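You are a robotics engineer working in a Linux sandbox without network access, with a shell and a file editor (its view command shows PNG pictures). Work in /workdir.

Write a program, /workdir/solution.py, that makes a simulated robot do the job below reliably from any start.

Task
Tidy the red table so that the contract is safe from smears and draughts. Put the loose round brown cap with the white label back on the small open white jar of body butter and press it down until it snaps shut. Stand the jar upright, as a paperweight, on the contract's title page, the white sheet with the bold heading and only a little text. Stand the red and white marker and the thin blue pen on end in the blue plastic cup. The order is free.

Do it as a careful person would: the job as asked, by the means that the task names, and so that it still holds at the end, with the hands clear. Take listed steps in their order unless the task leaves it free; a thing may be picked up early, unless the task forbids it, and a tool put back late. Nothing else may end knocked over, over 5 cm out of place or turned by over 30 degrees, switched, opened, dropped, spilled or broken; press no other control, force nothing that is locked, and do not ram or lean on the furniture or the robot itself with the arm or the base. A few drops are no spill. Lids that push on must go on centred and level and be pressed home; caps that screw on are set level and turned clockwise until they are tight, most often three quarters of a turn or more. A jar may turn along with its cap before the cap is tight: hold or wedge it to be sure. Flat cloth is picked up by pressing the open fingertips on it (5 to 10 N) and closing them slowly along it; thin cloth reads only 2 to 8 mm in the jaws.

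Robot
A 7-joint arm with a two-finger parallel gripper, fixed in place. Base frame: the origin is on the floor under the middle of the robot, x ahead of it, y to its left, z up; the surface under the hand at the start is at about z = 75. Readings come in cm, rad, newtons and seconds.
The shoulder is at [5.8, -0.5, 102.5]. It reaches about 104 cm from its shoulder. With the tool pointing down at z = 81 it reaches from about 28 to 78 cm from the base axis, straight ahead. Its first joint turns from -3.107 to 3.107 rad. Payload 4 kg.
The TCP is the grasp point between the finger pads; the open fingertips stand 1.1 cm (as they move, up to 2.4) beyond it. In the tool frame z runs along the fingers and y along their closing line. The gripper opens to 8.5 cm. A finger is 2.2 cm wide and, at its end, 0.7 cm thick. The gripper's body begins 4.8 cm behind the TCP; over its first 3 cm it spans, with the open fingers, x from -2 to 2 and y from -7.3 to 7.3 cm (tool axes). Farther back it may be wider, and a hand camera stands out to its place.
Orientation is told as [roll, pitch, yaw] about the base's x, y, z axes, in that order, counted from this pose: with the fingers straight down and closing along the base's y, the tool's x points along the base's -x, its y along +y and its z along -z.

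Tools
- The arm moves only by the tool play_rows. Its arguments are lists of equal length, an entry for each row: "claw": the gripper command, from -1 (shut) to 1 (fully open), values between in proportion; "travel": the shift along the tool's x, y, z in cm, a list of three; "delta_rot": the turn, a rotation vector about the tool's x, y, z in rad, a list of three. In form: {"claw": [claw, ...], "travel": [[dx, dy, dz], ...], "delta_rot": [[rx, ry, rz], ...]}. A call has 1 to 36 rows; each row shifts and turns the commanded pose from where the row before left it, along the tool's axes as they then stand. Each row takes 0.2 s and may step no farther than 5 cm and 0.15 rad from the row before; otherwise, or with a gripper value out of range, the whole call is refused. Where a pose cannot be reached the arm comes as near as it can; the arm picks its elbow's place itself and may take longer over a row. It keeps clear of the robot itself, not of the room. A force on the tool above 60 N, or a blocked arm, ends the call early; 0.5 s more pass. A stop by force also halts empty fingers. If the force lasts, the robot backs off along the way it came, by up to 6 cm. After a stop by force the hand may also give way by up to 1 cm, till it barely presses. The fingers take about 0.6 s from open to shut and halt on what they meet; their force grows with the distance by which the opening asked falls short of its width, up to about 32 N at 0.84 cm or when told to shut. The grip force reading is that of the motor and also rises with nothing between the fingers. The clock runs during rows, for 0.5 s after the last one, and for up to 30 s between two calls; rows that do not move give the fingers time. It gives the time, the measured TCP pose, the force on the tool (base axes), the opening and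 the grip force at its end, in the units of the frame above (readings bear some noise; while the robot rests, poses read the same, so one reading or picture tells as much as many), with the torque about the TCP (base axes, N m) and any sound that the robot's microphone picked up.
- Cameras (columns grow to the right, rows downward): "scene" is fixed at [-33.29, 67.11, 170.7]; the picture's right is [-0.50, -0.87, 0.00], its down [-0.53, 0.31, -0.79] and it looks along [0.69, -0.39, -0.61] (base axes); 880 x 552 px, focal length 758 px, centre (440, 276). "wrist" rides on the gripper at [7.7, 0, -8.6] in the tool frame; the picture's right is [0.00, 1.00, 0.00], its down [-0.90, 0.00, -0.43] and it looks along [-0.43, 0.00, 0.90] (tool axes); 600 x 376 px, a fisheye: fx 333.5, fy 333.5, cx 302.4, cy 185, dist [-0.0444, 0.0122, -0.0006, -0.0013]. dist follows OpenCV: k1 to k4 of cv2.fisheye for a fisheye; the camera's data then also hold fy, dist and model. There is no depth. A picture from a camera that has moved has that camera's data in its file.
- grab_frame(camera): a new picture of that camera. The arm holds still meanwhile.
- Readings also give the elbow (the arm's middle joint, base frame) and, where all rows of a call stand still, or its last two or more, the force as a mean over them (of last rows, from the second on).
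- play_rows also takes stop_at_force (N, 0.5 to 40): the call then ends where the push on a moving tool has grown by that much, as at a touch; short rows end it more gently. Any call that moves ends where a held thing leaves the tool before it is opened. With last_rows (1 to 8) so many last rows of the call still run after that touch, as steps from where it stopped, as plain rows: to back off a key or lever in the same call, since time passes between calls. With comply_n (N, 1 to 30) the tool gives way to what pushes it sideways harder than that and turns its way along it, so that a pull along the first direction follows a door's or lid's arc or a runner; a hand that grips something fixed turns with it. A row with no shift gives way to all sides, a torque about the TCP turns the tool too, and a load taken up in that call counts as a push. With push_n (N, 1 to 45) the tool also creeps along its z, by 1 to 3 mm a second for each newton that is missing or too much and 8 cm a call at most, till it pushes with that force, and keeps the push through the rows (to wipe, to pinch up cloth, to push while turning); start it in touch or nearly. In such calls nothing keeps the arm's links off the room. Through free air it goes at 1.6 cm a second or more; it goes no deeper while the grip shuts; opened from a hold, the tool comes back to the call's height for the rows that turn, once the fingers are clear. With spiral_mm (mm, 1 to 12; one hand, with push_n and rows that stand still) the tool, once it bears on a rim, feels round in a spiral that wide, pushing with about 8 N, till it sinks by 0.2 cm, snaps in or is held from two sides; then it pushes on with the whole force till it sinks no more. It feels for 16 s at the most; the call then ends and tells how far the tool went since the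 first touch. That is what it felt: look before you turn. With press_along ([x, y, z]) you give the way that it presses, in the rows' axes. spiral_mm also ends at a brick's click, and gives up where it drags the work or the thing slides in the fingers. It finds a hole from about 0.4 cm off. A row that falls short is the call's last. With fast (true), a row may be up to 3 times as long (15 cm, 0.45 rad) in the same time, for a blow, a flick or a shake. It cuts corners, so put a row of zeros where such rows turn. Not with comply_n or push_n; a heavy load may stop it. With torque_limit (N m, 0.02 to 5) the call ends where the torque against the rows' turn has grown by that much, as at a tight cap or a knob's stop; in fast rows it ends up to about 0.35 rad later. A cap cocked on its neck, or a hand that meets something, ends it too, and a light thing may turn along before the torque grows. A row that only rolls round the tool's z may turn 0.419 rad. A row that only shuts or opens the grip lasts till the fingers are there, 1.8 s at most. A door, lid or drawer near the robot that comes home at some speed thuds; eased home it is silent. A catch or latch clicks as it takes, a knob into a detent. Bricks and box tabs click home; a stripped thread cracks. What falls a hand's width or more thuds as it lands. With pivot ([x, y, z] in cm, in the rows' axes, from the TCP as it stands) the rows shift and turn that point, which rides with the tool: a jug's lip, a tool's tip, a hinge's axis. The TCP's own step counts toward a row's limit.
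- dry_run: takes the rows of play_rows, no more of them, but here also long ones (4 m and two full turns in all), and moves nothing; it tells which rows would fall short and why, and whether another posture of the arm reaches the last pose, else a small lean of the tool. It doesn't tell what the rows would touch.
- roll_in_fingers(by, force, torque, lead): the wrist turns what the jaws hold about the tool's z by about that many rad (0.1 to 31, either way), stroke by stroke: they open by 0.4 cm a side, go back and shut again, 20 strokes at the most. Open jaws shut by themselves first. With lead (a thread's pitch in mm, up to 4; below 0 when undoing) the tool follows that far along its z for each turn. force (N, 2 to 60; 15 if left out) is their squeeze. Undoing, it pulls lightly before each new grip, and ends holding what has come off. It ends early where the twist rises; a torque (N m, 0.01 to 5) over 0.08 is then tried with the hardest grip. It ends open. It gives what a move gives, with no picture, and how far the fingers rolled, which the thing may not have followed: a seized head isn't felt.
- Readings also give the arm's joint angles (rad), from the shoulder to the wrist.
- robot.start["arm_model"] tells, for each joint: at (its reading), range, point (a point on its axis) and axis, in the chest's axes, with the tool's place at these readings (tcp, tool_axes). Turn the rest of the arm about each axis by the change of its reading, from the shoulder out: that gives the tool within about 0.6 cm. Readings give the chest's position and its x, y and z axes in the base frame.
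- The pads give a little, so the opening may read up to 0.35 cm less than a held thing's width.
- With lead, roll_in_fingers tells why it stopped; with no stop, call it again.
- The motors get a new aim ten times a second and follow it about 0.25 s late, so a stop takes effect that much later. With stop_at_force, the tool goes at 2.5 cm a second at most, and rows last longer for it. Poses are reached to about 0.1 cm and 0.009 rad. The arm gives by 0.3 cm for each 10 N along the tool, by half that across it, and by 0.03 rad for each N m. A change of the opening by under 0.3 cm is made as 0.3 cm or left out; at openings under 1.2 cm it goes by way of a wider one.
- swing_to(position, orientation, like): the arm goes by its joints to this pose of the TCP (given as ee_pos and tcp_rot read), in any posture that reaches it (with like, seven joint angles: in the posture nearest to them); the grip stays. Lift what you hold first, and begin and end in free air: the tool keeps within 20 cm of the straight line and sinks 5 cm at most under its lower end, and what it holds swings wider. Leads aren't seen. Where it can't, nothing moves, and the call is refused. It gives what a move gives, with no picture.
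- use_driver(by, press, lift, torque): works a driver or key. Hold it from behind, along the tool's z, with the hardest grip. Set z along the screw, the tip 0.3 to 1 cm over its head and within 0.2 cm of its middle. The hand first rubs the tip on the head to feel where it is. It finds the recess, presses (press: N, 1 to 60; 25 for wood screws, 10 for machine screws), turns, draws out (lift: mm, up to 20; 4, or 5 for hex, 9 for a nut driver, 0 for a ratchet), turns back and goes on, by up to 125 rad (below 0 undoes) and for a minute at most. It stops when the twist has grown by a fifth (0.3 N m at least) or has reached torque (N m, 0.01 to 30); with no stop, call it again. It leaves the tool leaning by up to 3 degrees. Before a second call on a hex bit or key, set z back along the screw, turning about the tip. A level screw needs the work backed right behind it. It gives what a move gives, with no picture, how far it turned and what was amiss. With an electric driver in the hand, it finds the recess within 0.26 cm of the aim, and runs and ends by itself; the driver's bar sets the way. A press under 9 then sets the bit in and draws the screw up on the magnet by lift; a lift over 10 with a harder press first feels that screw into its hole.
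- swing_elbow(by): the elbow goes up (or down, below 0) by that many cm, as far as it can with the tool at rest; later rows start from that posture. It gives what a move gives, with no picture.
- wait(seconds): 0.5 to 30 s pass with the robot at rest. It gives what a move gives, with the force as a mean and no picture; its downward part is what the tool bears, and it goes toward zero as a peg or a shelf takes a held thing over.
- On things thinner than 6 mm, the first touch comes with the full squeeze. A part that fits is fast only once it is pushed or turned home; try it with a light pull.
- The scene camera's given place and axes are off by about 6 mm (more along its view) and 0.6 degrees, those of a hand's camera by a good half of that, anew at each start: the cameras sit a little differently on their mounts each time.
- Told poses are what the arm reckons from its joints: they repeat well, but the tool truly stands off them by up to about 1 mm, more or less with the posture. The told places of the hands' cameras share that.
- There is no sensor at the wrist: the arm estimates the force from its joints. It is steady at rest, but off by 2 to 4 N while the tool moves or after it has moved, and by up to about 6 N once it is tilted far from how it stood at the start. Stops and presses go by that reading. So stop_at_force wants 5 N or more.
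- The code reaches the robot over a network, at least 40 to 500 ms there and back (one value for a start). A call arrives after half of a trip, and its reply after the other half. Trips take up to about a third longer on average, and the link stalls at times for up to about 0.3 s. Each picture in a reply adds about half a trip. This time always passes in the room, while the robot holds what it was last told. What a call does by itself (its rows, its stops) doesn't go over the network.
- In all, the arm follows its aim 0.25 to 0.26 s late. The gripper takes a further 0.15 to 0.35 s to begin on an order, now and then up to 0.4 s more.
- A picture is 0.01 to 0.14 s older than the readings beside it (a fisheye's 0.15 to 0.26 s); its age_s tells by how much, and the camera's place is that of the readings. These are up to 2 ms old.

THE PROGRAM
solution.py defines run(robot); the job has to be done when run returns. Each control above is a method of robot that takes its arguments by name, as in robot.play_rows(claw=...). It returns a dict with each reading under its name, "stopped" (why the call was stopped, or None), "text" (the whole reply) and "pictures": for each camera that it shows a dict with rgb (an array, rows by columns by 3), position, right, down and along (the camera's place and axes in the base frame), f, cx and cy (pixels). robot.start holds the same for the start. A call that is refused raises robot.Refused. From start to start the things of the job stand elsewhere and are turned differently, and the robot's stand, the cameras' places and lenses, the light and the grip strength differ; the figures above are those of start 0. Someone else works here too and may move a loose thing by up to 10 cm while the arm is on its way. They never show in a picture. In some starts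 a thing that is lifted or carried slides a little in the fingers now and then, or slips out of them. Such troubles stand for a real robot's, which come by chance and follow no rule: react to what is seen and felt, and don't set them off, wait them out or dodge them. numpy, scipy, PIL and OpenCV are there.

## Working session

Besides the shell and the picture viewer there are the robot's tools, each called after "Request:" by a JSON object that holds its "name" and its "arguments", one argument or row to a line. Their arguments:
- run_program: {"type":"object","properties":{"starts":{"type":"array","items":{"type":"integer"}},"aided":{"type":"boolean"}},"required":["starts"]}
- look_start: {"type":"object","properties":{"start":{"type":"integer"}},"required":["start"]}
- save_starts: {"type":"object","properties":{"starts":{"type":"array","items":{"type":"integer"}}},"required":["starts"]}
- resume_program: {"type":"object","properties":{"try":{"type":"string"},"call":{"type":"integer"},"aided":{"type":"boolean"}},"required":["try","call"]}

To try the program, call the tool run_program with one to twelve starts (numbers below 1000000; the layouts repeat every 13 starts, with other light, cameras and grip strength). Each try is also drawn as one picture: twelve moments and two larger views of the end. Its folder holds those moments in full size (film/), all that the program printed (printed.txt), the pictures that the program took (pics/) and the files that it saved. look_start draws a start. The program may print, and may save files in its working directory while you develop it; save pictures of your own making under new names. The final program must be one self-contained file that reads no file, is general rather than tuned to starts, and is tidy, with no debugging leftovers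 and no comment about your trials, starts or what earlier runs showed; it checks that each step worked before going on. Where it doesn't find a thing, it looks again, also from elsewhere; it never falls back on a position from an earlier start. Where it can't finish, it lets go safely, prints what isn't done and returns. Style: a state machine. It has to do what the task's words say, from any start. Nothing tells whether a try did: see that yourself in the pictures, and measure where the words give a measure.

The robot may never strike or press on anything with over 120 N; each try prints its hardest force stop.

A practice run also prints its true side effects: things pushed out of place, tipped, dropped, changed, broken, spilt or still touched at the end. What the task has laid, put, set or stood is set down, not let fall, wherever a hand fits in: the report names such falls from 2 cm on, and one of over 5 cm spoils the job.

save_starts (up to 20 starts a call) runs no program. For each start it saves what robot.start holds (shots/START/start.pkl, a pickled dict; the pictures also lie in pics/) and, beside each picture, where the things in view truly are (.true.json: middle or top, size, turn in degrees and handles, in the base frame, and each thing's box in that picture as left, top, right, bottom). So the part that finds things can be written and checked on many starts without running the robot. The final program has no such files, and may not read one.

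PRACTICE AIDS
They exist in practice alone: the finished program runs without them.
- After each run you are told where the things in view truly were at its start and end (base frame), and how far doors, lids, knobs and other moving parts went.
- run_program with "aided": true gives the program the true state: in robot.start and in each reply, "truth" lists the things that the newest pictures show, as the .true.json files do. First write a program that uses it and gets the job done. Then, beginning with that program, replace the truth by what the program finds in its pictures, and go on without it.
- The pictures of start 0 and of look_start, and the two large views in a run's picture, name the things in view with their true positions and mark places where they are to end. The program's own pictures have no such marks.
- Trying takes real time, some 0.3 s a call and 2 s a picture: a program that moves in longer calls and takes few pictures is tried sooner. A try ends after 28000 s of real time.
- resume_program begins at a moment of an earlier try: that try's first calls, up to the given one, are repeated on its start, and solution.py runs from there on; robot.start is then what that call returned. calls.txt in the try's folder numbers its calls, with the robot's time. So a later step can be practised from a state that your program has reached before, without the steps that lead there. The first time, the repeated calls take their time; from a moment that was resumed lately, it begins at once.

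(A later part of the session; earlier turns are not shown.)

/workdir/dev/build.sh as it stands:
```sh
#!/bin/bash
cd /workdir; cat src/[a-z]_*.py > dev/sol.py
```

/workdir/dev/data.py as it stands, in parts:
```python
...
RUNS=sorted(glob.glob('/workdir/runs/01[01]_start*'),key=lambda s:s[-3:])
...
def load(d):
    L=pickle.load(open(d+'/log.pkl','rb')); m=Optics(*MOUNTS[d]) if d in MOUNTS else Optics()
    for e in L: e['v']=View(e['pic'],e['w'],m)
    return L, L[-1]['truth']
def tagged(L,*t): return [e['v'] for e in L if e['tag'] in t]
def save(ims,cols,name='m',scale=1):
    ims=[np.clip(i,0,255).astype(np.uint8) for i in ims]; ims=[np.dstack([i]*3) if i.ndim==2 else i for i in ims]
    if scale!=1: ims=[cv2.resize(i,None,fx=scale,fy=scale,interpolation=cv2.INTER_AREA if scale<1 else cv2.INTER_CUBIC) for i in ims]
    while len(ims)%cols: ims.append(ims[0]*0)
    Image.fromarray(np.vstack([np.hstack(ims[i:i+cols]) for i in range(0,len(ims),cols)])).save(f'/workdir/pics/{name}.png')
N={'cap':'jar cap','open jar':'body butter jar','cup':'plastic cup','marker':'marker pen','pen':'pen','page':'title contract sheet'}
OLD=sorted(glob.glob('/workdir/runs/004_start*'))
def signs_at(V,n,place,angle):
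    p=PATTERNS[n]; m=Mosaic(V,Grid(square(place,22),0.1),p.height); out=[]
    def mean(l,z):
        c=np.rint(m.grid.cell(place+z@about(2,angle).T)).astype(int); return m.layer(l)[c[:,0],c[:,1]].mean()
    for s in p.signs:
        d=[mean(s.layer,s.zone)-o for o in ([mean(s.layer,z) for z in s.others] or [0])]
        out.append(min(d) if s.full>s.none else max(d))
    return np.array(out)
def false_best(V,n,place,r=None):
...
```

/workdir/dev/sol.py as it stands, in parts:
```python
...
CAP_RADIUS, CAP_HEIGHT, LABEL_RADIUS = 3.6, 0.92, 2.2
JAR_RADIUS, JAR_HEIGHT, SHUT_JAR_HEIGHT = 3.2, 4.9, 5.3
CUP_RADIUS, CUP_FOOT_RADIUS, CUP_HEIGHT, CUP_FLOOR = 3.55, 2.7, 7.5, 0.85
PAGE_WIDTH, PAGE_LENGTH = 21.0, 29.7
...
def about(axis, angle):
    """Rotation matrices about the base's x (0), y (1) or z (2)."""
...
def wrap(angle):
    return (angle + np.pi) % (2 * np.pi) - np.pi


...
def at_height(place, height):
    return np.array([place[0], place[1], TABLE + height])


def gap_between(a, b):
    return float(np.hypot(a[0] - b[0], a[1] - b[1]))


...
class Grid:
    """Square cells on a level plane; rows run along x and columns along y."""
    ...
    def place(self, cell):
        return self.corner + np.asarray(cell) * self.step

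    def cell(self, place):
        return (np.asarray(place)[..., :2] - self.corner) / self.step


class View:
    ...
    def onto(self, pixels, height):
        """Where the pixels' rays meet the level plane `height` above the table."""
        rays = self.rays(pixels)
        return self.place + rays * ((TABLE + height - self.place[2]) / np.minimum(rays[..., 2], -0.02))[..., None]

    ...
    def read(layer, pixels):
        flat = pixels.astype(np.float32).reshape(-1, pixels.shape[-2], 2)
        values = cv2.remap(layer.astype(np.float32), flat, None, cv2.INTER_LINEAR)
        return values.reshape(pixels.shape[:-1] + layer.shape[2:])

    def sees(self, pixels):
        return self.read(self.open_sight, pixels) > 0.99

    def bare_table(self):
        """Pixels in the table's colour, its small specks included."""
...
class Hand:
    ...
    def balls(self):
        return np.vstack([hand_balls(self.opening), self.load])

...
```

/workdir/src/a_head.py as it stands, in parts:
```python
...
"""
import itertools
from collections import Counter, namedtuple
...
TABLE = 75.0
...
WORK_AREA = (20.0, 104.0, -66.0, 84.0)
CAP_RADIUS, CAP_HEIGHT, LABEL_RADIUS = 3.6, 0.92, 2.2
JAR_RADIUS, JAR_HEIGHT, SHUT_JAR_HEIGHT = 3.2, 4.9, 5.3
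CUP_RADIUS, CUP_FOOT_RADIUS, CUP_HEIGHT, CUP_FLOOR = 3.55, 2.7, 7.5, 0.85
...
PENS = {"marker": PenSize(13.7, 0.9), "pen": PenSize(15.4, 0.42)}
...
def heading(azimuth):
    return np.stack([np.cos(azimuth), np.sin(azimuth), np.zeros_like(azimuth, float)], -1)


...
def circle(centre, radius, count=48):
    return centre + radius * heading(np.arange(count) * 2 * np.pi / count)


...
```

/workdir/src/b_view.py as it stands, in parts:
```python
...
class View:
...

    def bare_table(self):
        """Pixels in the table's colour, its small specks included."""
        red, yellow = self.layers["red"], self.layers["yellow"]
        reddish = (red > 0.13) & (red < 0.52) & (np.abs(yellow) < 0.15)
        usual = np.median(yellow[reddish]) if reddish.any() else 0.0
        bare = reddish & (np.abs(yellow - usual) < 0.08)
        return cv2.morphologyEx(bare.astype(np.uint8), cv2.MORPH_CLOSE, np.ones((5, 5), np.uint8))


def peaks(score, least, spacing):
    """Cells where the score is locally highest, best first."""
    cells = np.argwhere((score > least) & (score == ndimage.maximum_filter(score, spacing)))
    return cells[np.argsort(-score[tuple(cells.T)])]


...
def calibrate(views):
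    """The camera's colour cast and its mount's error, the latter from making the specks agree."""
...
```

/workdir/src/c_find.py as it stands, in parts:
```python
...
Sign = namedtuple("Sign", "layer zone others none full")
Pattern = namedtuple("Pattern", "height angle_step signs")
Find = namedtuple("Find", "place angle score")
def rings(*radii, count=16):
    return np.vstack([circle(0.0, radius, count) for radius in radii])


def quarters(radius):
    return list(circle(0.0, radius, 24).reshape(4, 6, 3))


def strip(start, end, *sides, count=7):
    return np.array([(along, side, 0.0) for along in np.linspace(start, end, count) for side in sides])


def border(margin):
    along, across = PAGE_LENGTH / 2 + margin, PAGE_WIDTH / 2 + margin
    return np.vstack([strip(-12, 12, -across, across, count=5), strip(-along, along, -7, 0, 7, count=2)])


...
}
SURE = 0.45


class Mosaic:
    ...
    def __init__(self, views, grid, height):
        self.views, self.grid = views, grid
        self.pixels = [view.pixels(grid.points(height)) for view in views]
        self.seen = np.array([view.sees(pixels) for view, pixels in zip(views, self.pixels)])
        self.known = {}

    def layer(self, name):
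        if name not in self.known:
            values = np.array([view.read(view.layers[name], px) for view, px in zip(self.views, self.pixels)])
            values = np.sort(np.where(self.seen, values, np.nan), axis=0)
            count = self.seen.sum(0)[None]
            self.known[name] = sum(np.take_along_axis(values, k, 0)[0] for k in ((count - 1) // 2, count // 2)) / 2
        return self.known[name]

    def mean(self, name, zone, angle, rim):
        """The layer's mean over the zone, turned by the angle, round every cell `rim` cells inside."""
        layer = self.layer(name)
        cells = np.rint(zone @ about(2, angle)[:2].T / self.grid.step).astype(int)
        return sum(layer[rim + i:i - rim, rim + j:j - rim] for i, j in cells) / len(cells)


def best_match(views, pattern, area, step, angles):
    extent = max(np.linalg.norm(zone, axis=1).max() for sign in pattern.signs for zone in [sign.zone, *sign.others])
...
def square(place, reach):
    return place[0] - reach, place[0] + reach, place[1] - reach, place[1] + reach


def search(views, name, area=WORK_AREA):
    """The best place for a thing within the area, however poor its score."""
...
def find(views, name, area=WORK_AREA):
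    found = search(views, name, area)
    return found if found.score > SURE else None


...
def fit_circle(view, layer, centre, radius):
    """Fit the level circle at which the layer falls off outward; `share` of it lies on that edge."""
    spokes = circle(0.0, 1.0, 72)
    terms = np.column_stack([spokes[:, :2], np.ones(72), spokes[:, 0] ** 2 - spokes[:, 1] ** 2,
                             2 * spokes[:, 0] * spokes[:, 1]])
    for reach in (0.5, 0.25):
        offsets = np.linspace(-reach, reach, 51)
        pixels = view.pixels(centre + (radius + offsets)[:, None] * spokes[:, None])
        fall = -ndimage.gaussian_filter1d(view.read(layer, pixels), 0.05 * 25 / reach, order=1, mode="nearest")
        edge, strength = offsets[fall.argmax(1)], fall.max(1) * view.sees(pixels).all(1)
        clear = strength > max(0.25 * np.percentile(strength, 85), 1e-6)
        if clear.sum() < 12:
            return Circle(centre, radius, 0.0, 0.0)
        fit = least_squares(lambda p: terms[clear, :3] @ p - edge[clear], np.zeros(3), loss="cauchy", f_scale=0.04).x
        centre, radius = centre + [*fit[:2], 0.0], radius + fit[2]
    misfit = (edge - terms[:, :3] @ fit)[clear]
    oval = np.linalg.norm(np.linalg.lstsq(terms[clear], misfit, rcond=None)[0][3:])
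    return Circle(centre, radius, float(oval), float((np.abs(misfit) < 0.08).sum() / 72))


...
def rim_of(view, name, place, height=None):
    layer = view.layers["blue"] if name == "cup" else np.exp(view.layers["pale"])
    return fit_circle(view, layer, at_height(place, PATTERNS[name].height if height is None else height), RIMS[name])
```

```bash
cd /workdir; python3 - <<'E'
s=open('src/c_find.py').read()
a=s.index('def border('); b=s.index('SURE = ')
s=s[:a]+'''def page_sides(margin):
    along, across = PAGE_LENGTH / 2 + margin, PAGE_WIDTH / 2 + margin
    return [strip(-12, 12, -across), strip(-12, 12, across), strip(along, along, -7, -2, 2, 7, count=1),
            strip(-along, -along, -7, -2, 2, 7, count=1)]


def flanks(start, end, side):
    return [strip(start, end, -side, count=4), strip(start, end, side, count=4)]


MARKER_BODY, MARKER_CAP = strip(-5.5, 1.5, -0.5, 0.5), strip(2.5, 6.4, -0.5, 0.5, count=4)
HEADING = strip(8.2, 11.4, -3.6, -1.8, 0, 1.8, 3.6, count=5)
CAP_SIGNS = [Sign("pale", rings(1.3, 1.95), quarters(2.55), 0.1, 0.6),
             Sign("yellow", rings(1.3, 1.95), quarters(2.9), -0.01, -0.11),
             Sign("yellow", rings(2.6, 3.2), [rings(4.0)], 0.0, 0.11)]
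PATTERNS = {
    "cap": Pattern(CAP_HEIGHT, None, CAP_SIGNS),
    "shut jar": Pattern(SHUT_JAR_HEIGHT, None, CAP_SIGNS),
    "open jar": Pattern(JAR_HEIGHT, None, [
        Sign("red", rings(1.2, 2.2, 2.9), [rings(3.55, count=24)], -0.02, -0.18),
        Sign("pale", rings(2.95, count=24), [rings(3.5, count=24)], 0.1, 0.45),
        Sign("yellow", rings(1.0, 2.0), [rings(3.0, count=24)], -0.01, 0.04),
        Sign("yellow", rings(1.0, 2.0), [], 0.02, 0.07),
        Sign("red", rings(0.8, 1.8, 2.9), [], 0.1, 0.04)]),
    "cup": Pattern(CUP_HEIGHT, None, [
        Sign("blue", rings(2.6, 3.25), [rings(3.9, count=24)], 0.15, 0.7),
        Sign("cyan", rings(2.6, 3.25), [], 0.15, 0.4)]),
    "marker": Pattern(0.9, 6, [
        Sign("pale", MARKER_BODY, [MARKER_CAP], 0.4, 0.9),
        Sign("red", MARKER_CAP, flanks(2.5, 6.4, 1.5) + [strip(7.5, 7.9, -0.5, 0.5, count=2)], 0.04, 0.2),
        Sign("red", strip(-6.5, -6.3, -0.3, 0.3, count=2), [strip(-7.9, -7.5, -0.5, 0.5, count=2)], -0.03, 0.15),
        Sign("red", MARKER_CAP, [], 0.25, 0.45),
        Sign("red", MARKER_BODY, [], 0.2, 0.03),
        Sign("blue", MARKER_BODY, [], 0.08, 0.0),
        Sign("yellow", MARKER_CAP, [], 0.17, 0.05)]),
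    "pen": Pattern(0.45, 4, [
        Sign("blue", strip(-7.3, -3.0, 0.0), flanks(-7.3, -3.0, 0.9), 0.05, 0.5),
        Sign("blue", strip(-2.4, 2.6, 0.0), flanks(-2.4, 2.6, 0.9), 0.05, 0.5),
        Sign("blue", strip(3.5, 7.3, 0.0), flanks(3.5, 7.3, 1.0), 0.05, 0.7),
        Sign("blue", strip(-7.4, 7.4, 0.0, count=2), [strip(-8.1, 8.1, 0.0, count=2)], -0.5, 0.5),
        Sign("cyan", strip(3.6, 6.6, 0.0), [strip(-6.6, -3.6, 0.0)], 0.5, -0.3),
        Sign("blue", strip(3.6, 6.6, 0.0), [strip(-6.6, -3.6, 0.0)], -0.5, 0.3)]),
    "page": Pattern(0.1, 6, [
        Sign("red", np.vstack(page_sides(-1.0)), page_sides(2.4), -0.03, -0.25),
        Sign("red", strip(-12, 13, -8, -4, 4, 8), [], 0.05, 0.0),
        Sign("pale", HEADING, [strip(8.2, 11.4, -6.0, 6.0, count=3), strip(12.6, 13.6, -3, 0, 3, count=2)],
             -0.005, -0.07),
        Sign("pale", HEADING, [strip(8.2, 11.4, -6.0, 6.0, count=3)], -0.25, -0.15)]),
}
'''+s[b:]
s=s.replace('''        layer = self.layer(name)
        cells = np.rint(zone @ about(2, angle)[:2].T / self.grid.step).astype(int)
        return sum(layer[rim + i:i - rim, rim + j:j - rim] for i, j in cells) / len(cells)
''','''        cells = np.rint(zone @ about(2, angle)[:2].T / self.grid.step).astype(int)
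        total, count = (sum(layer[rim + i:i - rim, rim + j:j - rim] for i, j in cells)
                        for layer in (self.layer(name), self.covered))
        return total / np.where(count > 0.4 * len(cells), count, np.nan)
''')
s=s.replace('''        self.known = {}
''','''        self.covered = self.seen.any(0).astype(np.float32)
        self.known = {}
''')
s=s.replace('''            self.known[name] = sum(np.take_along_axis(values, k, 0)[0] for k in ((count - 1) // 2, count // 2)) / 2
''','''            middle = [np.take_along_axis(values, k, 0)[0] for k in ((count - 1) // 2, count // 2)]
            self.known[name] = np.nan_to_num(sum(middle) / 2)
''')
open('src/c_find.py','w').write(s)
E
cat > dev/t_find.py <<'E'
from data import *
S={}
only=sys.argv[1:] or list(N)
for d in RUNS+OLD:
    L,T=load(d); T={t['name']:t for t in T} if isinstance(T,list) else T
    for n,tn in N.items():
        if n not in only: continue
        c=at_height(T[tn]['centre'],0); a=np.radians(T[tn].get('yaw',118))
        for k,V in (('survey',tagged(L,'survey')),('close',tagged(L,tn))):
            if k=='survey' and d in OLD or k=='close' and n=='page': continue
            f=search(V,n,square(c,1.5)); g=false_best(V,n,c)
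            S.setdefault((n,k),[]).append(np.r_[f.score,gap_between(f.place,c),abs(np.degrees(wrap(f.angle-a))) if PATTERNS[n].angle_step else 0,g.score,signs_at(V,n,f.place,f.angle)])
            if g.score>.55 and len(only)<3: print('false',d[-4:],n,k,g.place[:2],round(g.score,2),signs_at(V,n,g.place,g.angle))
            if f.score<.6: print('weak',d[-4:],n,k,S[n,k][-1])
for k,v in S.items(): print(k,'\n  min',np.min(v,0),'\n  max',np.max(v,0))
E
cd dev; time python3 -W ignore t_find.py
```

```text
weak rt12 cap close [ 0.    3.54  0.    0.   -0.33  0.01 -0.01]
weak art5 cap close [ 0.51  0.11  0.    0.    0.26 -0.06  0.04]
weak art7 cap close [ 0.5   0.25  0.    0.    0.26 -0.05  0.06]
('cap', 'survey') 
  min [ 0.62  0.03  0.    0.    0.35 -0.16  0.06] 
  max [ 1.16  0.28  0.    0.2   0.87 -0.06  0.15]
('cap', 'close') 
  min [ 0.    0.05  0.    0.   -0.33 -0.19 -0.01] 
  max [1.23 3.54 0.   0.07 1.1  0.01 0.17]
('open jar', 'survey') 
  min [ 0.76  0.03  0.    0.32 -0.22  0.34  0.02  0.06  0.01] 
  max [ 1.14  0.32  0.    0.54 -0.07  0.56  0.07  0.1   0.04]
('open jar', 'close') 
  min [ 0.95  0.03  0.    0.   -0.32  0.53  0.03  0.06  0.02] 
  max [ 1.2   0.29  0.    0.61 -0.13  0.87  0.09  0.14  0.06]
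('cup', 'survey') 
  min [0.81 0.03 0.   0.   0.51 0.35] 
  max [1.14 0.28 0.   0.55 0.93 0.47]
('cup', 'close') 
  min [1.15 0.03 0.   0.   0.96 0.46] 
  max [1.21 0.26 0.   0.17 1.17 0.54]
('marker', 'survey') 
  min [ 0.96  0.09  0.    0.74  0.81  0.13  0.09  0.52  0.   -0.05  0.  ] 
  max [ 1.15  0.42  3.    0.94  1.31  0.27  0.27  0.68  0.03 -0.01  0.05]
('marker', 'close') 
  min [ 1.03  0.04  0.    0.47  0.78  0.15  0.12  0.53 -0.01 -0.04 -0.  ] 
  max [1.19 0.51 2.5  1.01 1.48 0.38 0.37 0.72 0.03 0.   0.07]
('pen', 'survey') 
  min [ 0.79  0.03  0.    0.    0.3   0.32  0.51  0.31 -0.04  0.  ] 
  max [1.02 0.25 1.   0.34 0.7  0.71 0.96 0.67 0.04 0.29]
('pen', 'close') 
  min [ 0.98  0.05  0.    0.    0.58  0.56  0.73  0.56 -0.03  0.16] 
  max [1.07 0.33 2.   0.26 0.96 0.94 1.16 0.99 0.09 0.42]
('page', 'survey') 
  min [ 0.97  0.25  0.5   0.64 -0.32 -0.02 -0.09 -0.09] 
  max [ 1.15  0.86  5.5   1.09 -0.25 -0.01 -0.04 -0.04]
real	2m21.560s
user	2m22.599s
sys	0m1.703s
```

```bash
cd /workdir/dev; time python3 -W ignore t_find.py marker page | grep false | awk 'NR%2==0' | head -24
```

```text
false t104 marker close [ 67.75 -12.25] 0.72 [ 0.65  0.2   0.01  0.6   0.16 -0.17  0.02]
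false t105 marker survey [99.47 23.61] 0.91 [ 0.87  0.12  0.12  0.4   0.01 -0.01  0.06]
false t106 marker survey [102.65  18.81] 0.94 [ 1.15  0.11  0.26  0.37 -0.01  0.01  0.03]
false t106 page survey [ 91.6 -59.6] 1.0 [-0.09 -0.08 -0.12 -0.12]
false t107 marker close [ 63.43 -33.78] 0.69 [ 0.57  0.12  0.07  0.27  0.06 -0.06  0.01]
false t108 marker survey [49.12 56.46] 0.74 [ 0.78  0.15  0.    0.43  0.04 -0.04  0.08]
false t108 page survey [ 85.45 -48.3 ] 1.09 [-0.16 -0.18 -0.12 -0.12]
false t109 marker close [81.44  1.84] 0.98 [ 1.16  0.15  0.16  0.37 -0.01  0.01 -0.03]
false t110 marker survey [80.65 26.15] 0.88 [ 0.7   0.11  0.22  0.38  0.06 -0.08  0.05]
false t111 marker survey [ 96.18 -41.42] 0.77 [ 0.91  0.13  0.07  0.29  0.05 -0.09  0.05]
false t111 page survey [ 81.1 -54.1] 0.64 [-0.05 -0.03 -0.13 -0.13]
false t112 marker close [55.85 23.99] 0.77 [ 1.11  0.12  0.03  0.48  0.11 -0.15  0.12]
false t113 marker survey [101.5   26.47] 0.79 [ 0.97  0.13  0.03  0.34 -0.01  0.01  0.03]
false t113 page survey [ 86.4 -55.1] 1.05 [-0.13 -0.08 -0.1  -0.1 ]
false t114 marker close [52.43 42.52] 0.63 [ 0.74  0.08 -0.01  0.36  0.03 -0.03  0.05]
false t115 marker survey [99.39 23.52] 0.94 [ 0.92  0.15  0.12  0.4   0.01 -0.01  0.06]
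false t115 page survey [ 91.45 -54.35] 1.03 [-0.1  -0.08 -0.08 -0.08]
false t116 marker close [68.14 30.79] 0.7 [ 0.67  0.14 -0.    0.35  0.01 -0.02  0.03]
false art1 marker close [ 80.06 -32.42] 0.67 [ 0.79  0.19  0.08  0.29  0.06 -0.11  0.05]
false rt11 marker close [91.61  2.38] 0.9 [ 1.53  0.14  0.29  0.36 -0.05  0.05 -0.05]
false art2 marker close [ 93.44 -39.85] 0.85 [ 1.36  0.22  0.15  0.28  0.12 -0.14  0.05]
false art5 marker close [81.37  1.89] 1.01 [ 1.2   0.15  0.17  0.38  0.   -0.   -0.02]
false art7 marker close [87.25 22.78] 0.73 [ 1.1   0.09 -0.    0.37  0.01 -0.02  0.01]
false art9 marker close [ 88.62 -34.5 ] 0.86 [ 0.82  0.25  0.16  0.32  0.12 -0.14  0.04]
real	1m8.166s
user	1m8.450s
sys	0m1.134s
```

```bash
cd /workdir; python3 - <<'E'
s=open('src/c_find.py').read()
s=s.replace('Sign("red", MARKER_CAP, [], 0.25, 0.45),','Sign("red", MARKER_CAP, [], 0.41, 0.56),\n        Sign("pale", MARKER_BODY, flanks(-5.5, 1.5, 1.5), -0.3, 0.6),')
s=s.replace('''        Sign("red", strip(-12, 13, -8, -4, 4, 8), [], 0.05, 0.0),
''','''        Sign("pale", np.vstack(page_sides(-1.0)), page_sides(2.4), 0.15, 0.6),
        Sign("red", strip(-12, 13, -8, -4, 4, 8), [], 0.05, 0.0),
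        Sign("blue", strip(-12, 13, -8, -4, 4, 8), [], 0.08, 0.02),
''')
s=s.replace('''        Sign("cyan", strip(3.6, 6.6, 0.0), [strip(-6.6, -3.6, 0.0)], 0.5, -0.3),
''','')
s=s.replace('''[strip(-6.6, -3.6, 0.0)], -0.5, 0.3)]''','''[strip(-6.6, -3.6, 0.0)], -0.35, 0.3)]''')
open('src/c_find.py','w').write(s)
E
cd dev; python3 -W ignore t_find.py marker page | tail -14
cat > t.py <<'E'
from data import *
E={}
for d in RUNS+OLD:
    L,T=load(d); T={t['name']:t for t in T} if isinstance(T,list) else T
    for n in ('cap','open jar','cup'):
        v=tagged(L,N[n])[0]; c=at_height(T[N[n]]['centre'],0); f=search([v],n,square(c,3)); r=rim_of(v,n,f.place)
        if f.score>SURE: E.setdefault(n,[]).append(np.r_[(r.centre-c)[:2],r.radius,r.oval,r.share])
for n,v in E.items(): print(n,'mean',np.mean(v,0),'sd',np.std(v,0),'min',np.min(v,0),'max',np.max(v,0))
print(np.array(E['open jar'])[:13,:2].T)
print(np.array(E['cap'])[:13,:2].T)
E
python3 -W ignore t.py
```

```text
false t115 marker survey [104.19  21.88] 0.62 [ 1.09  0.09  0.06  0.43  0.07  0.03 -0.03  0.07]
false t115 marker close [94.27  5.5 ] 0.65 [ 1.57  0.13  0.01  0.45  0.03 -0.04  0.04  0.  ]
false t115 page survey [91.35 26.55] 0.81 [-0.06  0.36  0.03 -0.05 -0.04 -0.14]
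false art5 marker close [83.89 -7.75] 0.75 [ 0.52  0.27  0.02  0.66 -0.09  0.12 -0.12  0.02]
false art8 marker close [56.01 23.94] 0.65 [ 1.09  0.07  0.03  0.48  0.1   0.1  -0.15  0.12]
('marker', 'survey') 
  min [ 0.94  0.09  0.    0.34  0.81  0.13  0.09  0.52  0.56 -0.   -0.05 -0.  ] 
  max [ 1.15  0.42  3.    0.68  1.31  0.27  0.27  0.68  1.11  0.03 -0.    0.05]
('marker', 'close') 
  min [ 1.01  0.04  0.    0.    0.78  0.15  0.12  0.53  0.52 -0.01 -0.04 -0.  ] 
  max [1.18 0.51 2.5  0.75 1.49 0.38 0.37 0.72 1.13 0.02 0.01 0.07]
('page', 'survey') 
  min [ 0.98  0.25  0.5   0.   -0.32  0.59 -0.02  0.01 -0.09 -0.09] 
  max [ 1.14  1.39  6.5   0.81 -0.26  0.9  -0.01  0.02 -0.04 -0.04]
cap mean [-0.   -0.03  2.27  0.01  0.93] sd [0.11 0.13 0.09 0.01 0.15] min [-0.18 -0.36  2.22  0.    0.57] max [0.36 0.16 2.49 0.04 1.  ]
open jar mean [-0.02 -0.01  3.21  0.01  0.98] sd [0.1  0.07 0.01 0.01 0.05] min [-0.2  -0.15  3.19  0.    0.85] max [0.33 0.13 3.25 0.03 1.  ]
cup mean [0.01 0.04 3.62 0.03 0.9 ] sd [0.09 0.09 0.03 0.01 0.07] min [-0.14 -0.14  3.55  0.01  0.79] max [0.27 0.22 3.68 0.06 1.  ]
[[-0.07  0.08 -0.07  0.01 -0.2   0.04 -0.15  0.01 -0.12 -0.04  0.02 -0.08  0.05]
 [ 0.03  0.08  0.11  0.04  0.02 -0.   -0.06  0.   -0.1  -0.05  0.   -0.12 -0.15]]
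[[-0.04  0.17 -0.06 -0.03 -0.17  0.02 -0.03 -0.01 -0.14  0.01  0.1  -0.08  0.04]
 [ 0.03  0.05  0.16  0.08  0.04 -0.02 -0.03 -0.    0.01 -0.02  0.01 -0.02 -0.09]]
```

```bash
cd /workdir; python3 - <<'E'
s=open('src/c_find.py').read()
s=s.replace('Pattern = namedtuple("Pattern", "height angle_step signs")','Pattern = namedtuple("Pattern", "height angle_step sure signs")')
s=s.replace('Pattern(CAP_HEIGHT, None, CAP','Pattern(CAP_HEIGHT, None, 0.45, CAP').replace('Pattern(SHUT_JAR_HEIGHT, None, CAP','Pattern(SHUT_JAR_HEIGHT, None, 0.45, CAP')
s=s.replace('Pattern(JAR_HEIGHT, None, [','Pattern(JAR_HEIGHT, None, 0.65, [').replace('Pattern(CUP_HEIGHT, None, [','Pattern(CUP_HEIGHT, None, 0.6, [')
s=s.replace('Pattern(0.9, 6, [','Pattern(0.9, 6, 0.8, [').replace('Pattern(0.45, 4, [','Pattern(0.45, 4, 0.55, [').replace('Pattern(0.1, 6, [','Pattern(0.1, 6, 0.75, [')
s=s.replace('SURE = 0.45\n','').replace('found.score > SURE','found.score > PATTERNS[name].sure').replace('for reach in (0.5, 0.25):','for reach in (0.35, 0.2):')
open('src/c_find.py','w').write(s)
E
cat > src/d_clutter.py <<'E'

# ---------------------------------------------------------------------------------- obstacles

FLOOR_PLAN = Grid(WORK_AREA, 0.6)
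TALLEST = 12.0                      # how high loose things on the table are taken to reach


def posts_of(name, found):
    """A known thing as upright cylinders: rows of x, y, radius and height."""
    if name in PENS:
        size = PENS[name]
        spots = found.place + np.outer(np.linspace(-1, 1, 15), heading(found.angle)) * (size.length / 2 - size.radius)
        return np.array([(x, y, size.radius + 0.1, 2 * size.radius) for x, y, _ in spots])
    radius = {"open jar": JAR_RADIUS, "cup": CUP_RADIUS}.get(name, CAP_RADIUS)
    return np.array([(*found.place[:2], radius, PATTERNS[name].height)])


def on_page(page, points, margin=0.0):
    local = np.abs((points - page.place) @ about(2, page.angle))
    return (local[..., 0] < PAGE_LENGTH / 2 + margin) & (local[..., 1] < PAGE_WIDTH / 2 + margin)


def carve(views, page, posts):
    """How high unknown things may stand: whatever a view sees bare table or the page through is free."""
    ground = FLOOR_PLAN.points(0)
    bare = [(view.bare_table() * view.open_sight).astype(np.float32) for view in views]

    def free(height):
        points, seen_through = FLOOR_PLAN.points(height), False
        for view, mask in zip(views, bare):
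            pixels = view.pixels(points)
            seen_through = seen_through | (view.read(mask, pixels) > 0.5)
            if page:
                seen_through |= on_page(page, view.onto(pixels, 0), 2.5) & view.sees(pixels)
        return seen_through

    heights, standing = np.zeros(ground.shape[:2]), True
    for height in np.arange(0.5, TALLEST):
        standing = standing & ~free(height)
        heights[standing] = height + 0.5
    table = free(0.0) & free(1.0)
    rows = np.flatnonzero(table.mean(1) > 0.3)
    heights[:rows[0] + 2 if len(rows) else 0] = 0
    for x, y, radius, _ in posts:
        heights[np.hypot(ground[..., 0] - x, ground[..., 1] - y) < radius + 0.8] = 0
    return ndimage.grey_opening(heights, 3)


class Clutter:
    """What the hand has to keep clear of: a map of heights, and the known things as cylinders."""

    LAYER = 1.0

    def __init__(self, heights, posts):
        self.heights, self.posts = heights, posts
        solid = heights[..., None] > (np.arange(TALLEST + 4) + 0.01) * self.LAYER
        spacing = (FLOOR_PLAN.step, FLOOR_PLAN.step, self.LAYER)
        self.field = np.where(solid, 0.5 - ndimage.distance_transform_edt(solid, spacing),
                              ndimage.distance_transform_edt(~solid, spacing) - 0.5)

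    def but(self, *names):
        """The same without these known things."""
        other = copy.copy(self)
        other.posts = {name: posts for name, posts in self.posts.items() if name not in names}
        return other

    def distance(self, points):
        height = points[..., 2] - TABLE
        cells = np.concatenate([FLOOR_PLAN.cell(points), height[..., None] / self.LAYER], -1)
        nearest = ndimage.map_coordinates(self.field, np.moveaxis(cells, -1, 0), order=1, mode="nearest")
        nearest += np.maximum(height - (self.field.shape[2] - 1) * self.LAYER, 0)
        for x, y, radius, top in itertools.chain(*self.posts.values()):
            out, over = np.hypot(points[..., 0] - x, points[..., 1] - y) - radius, height - top
            nearest = np.minimum(nearest, np.where((out > 0) & (over > 0), np.hypot(out, over), np.maximum(out, over)))
        return nearest

    def clearance(self, place, axes, balls, table=False):
        """The least gap between the balls, carried to these poses, and the clutter."""
        centres = place[..., None, :] + balls[:, :3] @ axes.swapaxes(-1, -2)
        gaps = self.distance(centres)
        if table:
            gaps = np.minimum(gaps, centres[..., 2] - TABLE)
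        return (gaps - balls[:, 3]).min(-1)
E
sed -i 's/^import itertools/import copy\nimport itertools/' src/a_head.py
cat > dev/t.py <<'E'
from data import *
ims=[]
for d in RUNS[:12]:
    L,T=load(d); V=tagged(L,'survey'); F={n:find(V,n) for n in N}; t=time.time()
    posts={n:posts_of(n,f) for n,f in F.items() if n!='page'}
    H=carve(V,F['page'],np.vstack(list(posts.values()))); C=Clutter(H,posts); print(round(time.time()-t,1),end=' ')
    pickle.dump(({k:tuple(v) for k,v in F.items()},H),open(d+'/scene.pkl','wb'))
    im=cv2.applyColorMap((H*21).astype(np.uint8),cv2.COLORMAP_JET)[...,::-1].copy(); im[H==0]=30
    im=cv2.resize(im,None,fx=2,fy=2,interpolation=0)
    for x,y,r,h in np.vstack(list(posts.values())):
        c=FLOOR_PLAN.cell([x,y])*2; cv2.circle(im,(int(c[1]),int(c[0])),int(r/.3),(255,255,255),1)
    for t in T.values():
        if 'roll' in t['name'] and 'size' in t:
            c=FLOOR_PLAN.cell(t['centre'])*2; cv2.circle(im,(int(c[1]),int(c[0])),17,(255,0,255),1)
    ims.append(im[::-1,::-1])
save(ims,3)
E
cd dev; python3 -W ignore t.py
```

```text
0.7 0.7 0.7 0.7 1.0 0.7 1.2 1.1 1.2 0.9 1.0 1.0 
```

View /workdir/pics/m.png

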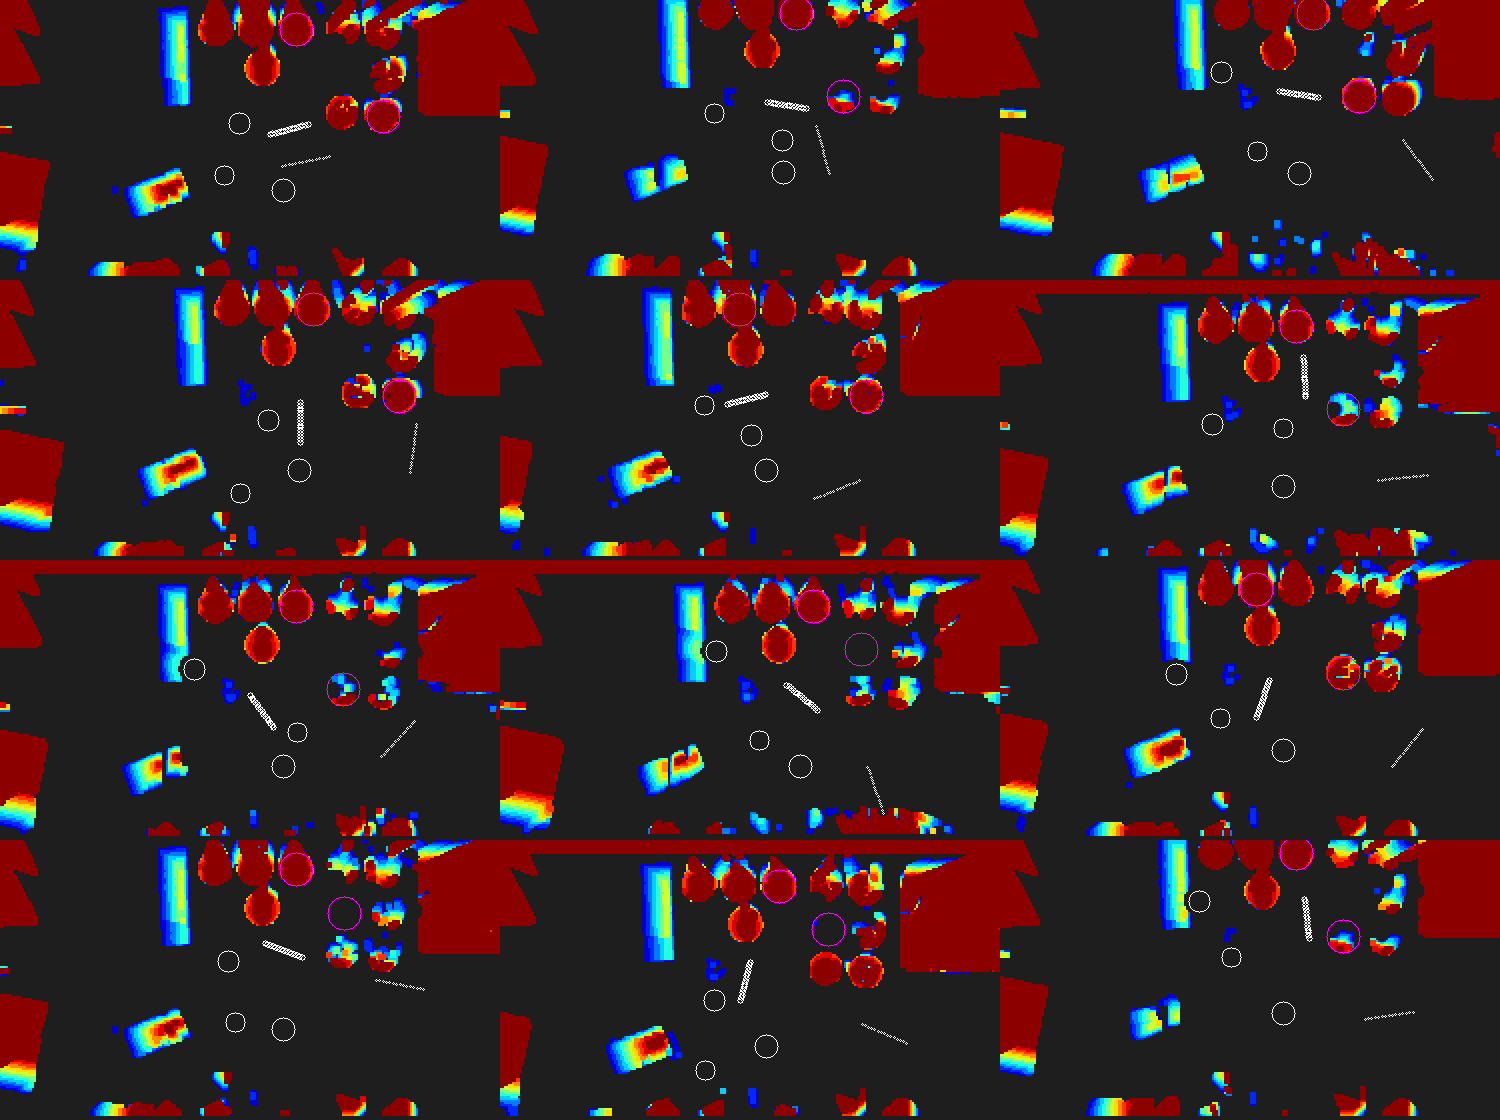

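```bash
cd /workdir/dev; cat > t.py <<'E'
from data import *
def bare(v):
    red,yellow,pale=(v.layers[k] for k in ('red','yellow','pale'))
    reddish=(red>0.13)&(red<0.52)&(np.abs(yellow)<0.15)&(v.open_sight>0)
    hue=reddish&(np.abs(yellow-np.median(yellow[reddish]))<0.06)
    w=(hue*np.exp(12*np.clip(red,0,.42))).astype(np.float32)
    loc=lambda a: cv2.GaussianBlur(cv2.resize(a*w,None,fx=.125,fy=.125,interpolation=cv2.INTER_AREA),(0,0),3.5)
    n=loc(np.ones_like(red))+1e-9
    r,p=(cv2.resize(loc(a)/n,red.shape[::-1]) for a in (red,pale))
    return hue&(red>r-0.09)&(pale<p+0.3)
ims=[]
for d,ks in ((RUNS[7],(1,3)),(RUNS[11],(1,3)),(RUNS[5],(0,2))):
    L,T=load(d)
    for k in ks:
        v=L[k]['v']; b=bare(v); im=v.rgb.copy(); im[b,1]+=70; ims.append(im)
save(ims,2,scale=1.1)
E
python3 -W ignore t.py
```

```text
(no output)
```

View /workdir/pics/m.png

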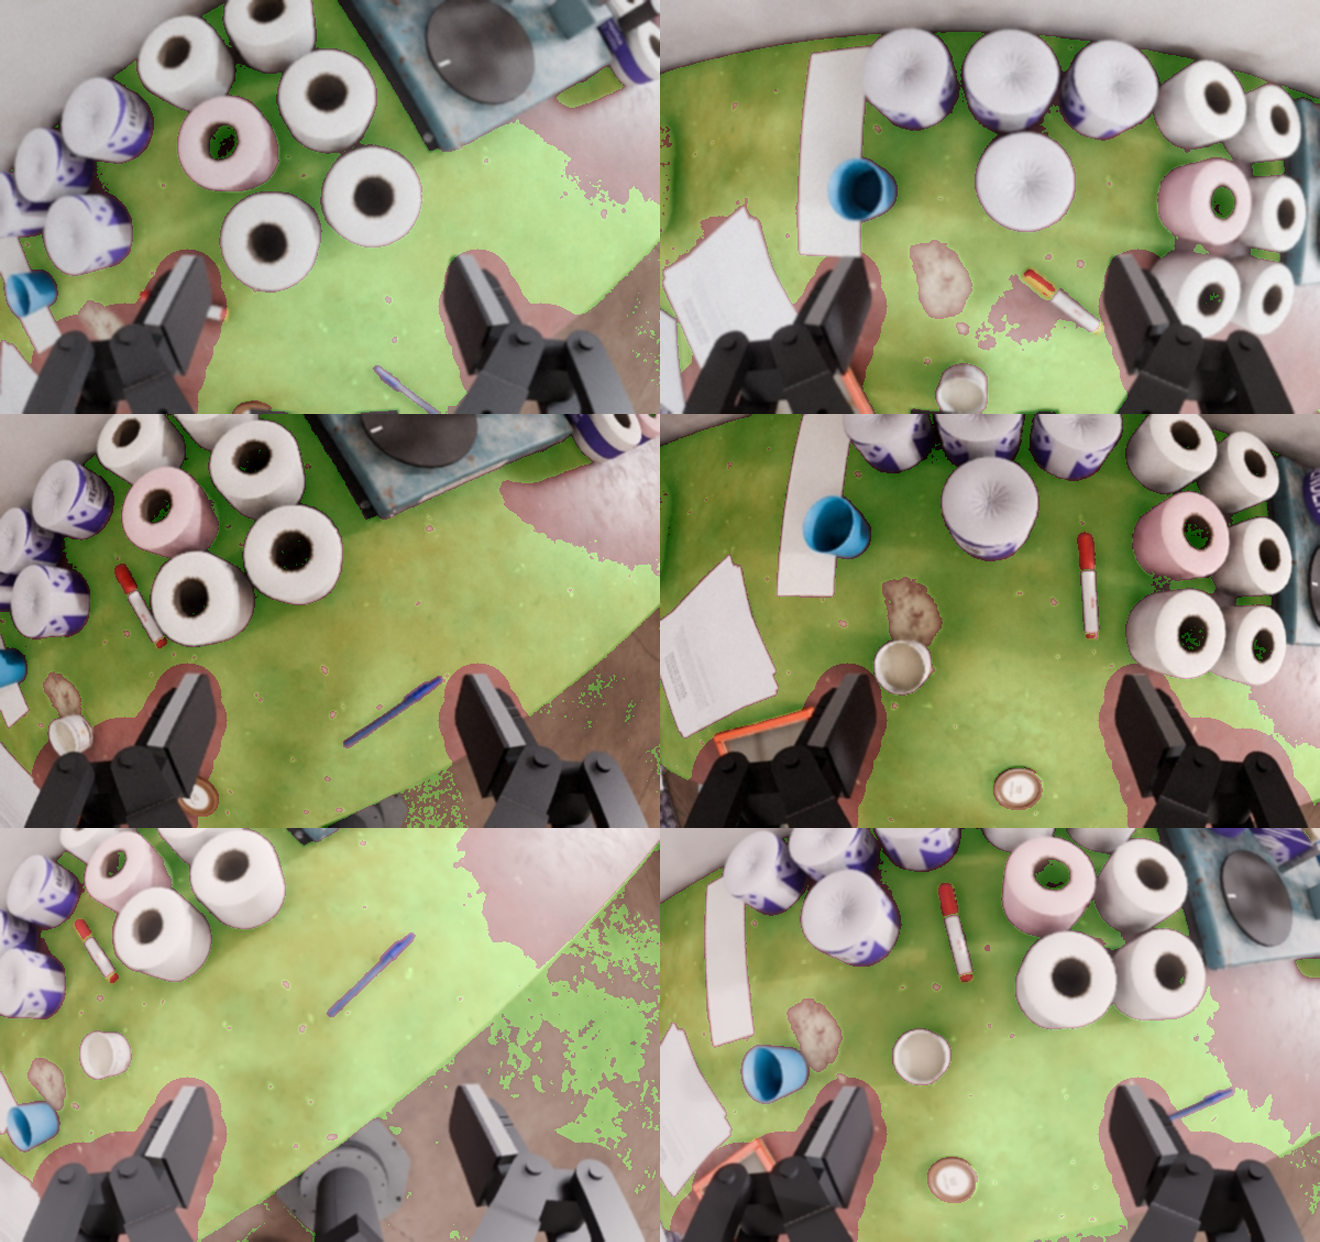

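```bash
cd /workdir; python3 - <<'E'
s=open('src/b_view.py').read()
a=s.index('    def bare_table'); b=s.index('def peaks(')
s=s[:a]+'''    def bare_table(self):
        """Wide areas that are about as red and as dark as the reddest table nearby, small specks included."""
        red, yellow, pale = (self.layers[name] for name in ("red", "yellow", "pale"))
        reddish = (red > 0.13) & (red < 0.52) & (np.abs(yellow) < 0.15) & (self.open_sight > 0)
        reddish &= np.abs(yellow - np.median(yellow[reddish] if reddish.any() else 0.0)) < 0.06
        weight = reddish * np.exp(12 * np.clip(red, 0, 0.42)) + 1e-6
        total, usual_red, usual_pale = (cv2.GaussianBlur(weight * layer, (0, 0), 28) for layer in (1, red, pale))
        areas = ndimage.label(reddish & (red > usual_red / total - 0.09) & (pale < usual_pale / total + 0.3))[0]
        bare = (areas > 0) & (np.bincount(areas.ravel())[areas] > 2000)
        return cv2.morphologyEx(bare.astype(np.uint8), cv2.MORPH_CLOSE, np.ones((5, 5), np.uint8))


'''+s[b:]
open('src/b_view.py','w').write(s)
s=open('src/d_clutter.py').read()
a=s.index('    heights, standing ='); b=s.index('    for x, y, radius, _ in posts')
s=s[:a]+'''    levels = np.arange(1.0, TALLEST + 0.5)
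    filled = np.array([~free(level - 0.5) for level in levels])
    borne = np.cumsum(filled, axis=0) > 0.6 * levels[:, None, None]
    heights = ((filled & borne) * levels[:, None, None]).max(0)
    rows = np.flatnonzero((~filled[0]).mean(1) > 0.55)
    heights[:rows[0] + 2 if len(rows) else 0] = 0           # the floor before the table's edge
'''+s[b:]
open('src/d_clutter.py','w').write(s)
E
cat > dev/t.py <<'E'
from data import *
ims=[]
for d in RUNS:
    L,T=load(d); V=tagged(L,'survey'); o=calibrate(tagged(L,'survey','cal')); print(o.mount[:3]-MOUNTS[d][0][:3],end=' ')
    F={n:find(V,n) for n in N}; t=time.time()
    posts={n:posts_of(n,f) for n,f in F.items() if n!='page'}
    H=carve(V,F['page'],np.vstack(list(posts.values()))); C=Clutter(H,posts)
    pickle.dump(({k:tuple(v) for k,v in F.items()},H),open(d+'/scene.pkl','wb'))
    im=cv2.applyColorMap((H*21).astype(np.uint8),cv2.COLORMAP_JET)[...,::-1].copy(); im[H==0]=30
    im=cv2.resize(im,None,fx=2,fy=2,interpolation=0)
    for x,y,r,h in np.vstack(list(posts.values())):
        c=FLOOR_PLAN.cell([x,y])*2; cv2.circle(im,(int(c[1]),int(c[0])),int(r/.3),(255,255,255),1)
    sh=np.array(T['jar cap']['centre'][:2])-[47,-1]
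    for p in ((70,-19),(69,-31),(82,-19.5),(83,5)):
            c=FLOOR_PLAN.cell(sh+p)*2; cv2.circle(im,(int(c[1]),int(c[0])),17,(255,0,255),1)
    ims.append(im[::-1,::-1])
save(ims[1:],3,scale=.9)
E
cd dev; python3 -W ignore t.py
```

```text
[-0.01  0.02  0.  ] [-0.    0.01 -0.01] [-0. -0. -0.] [-0. -0. -0.] [-0.01 -0.01 -0.01] [-0.01  0.01 -0.01] [ 0.01  0.   -0.02] [ 0. -0. -0.] [-0.    0.01 -0.01] [-0.  0.  0.] [ 0. -0. -0.] [ 0.    0.02 -0.03] [-0.01 -0.01  0.  ] 
```

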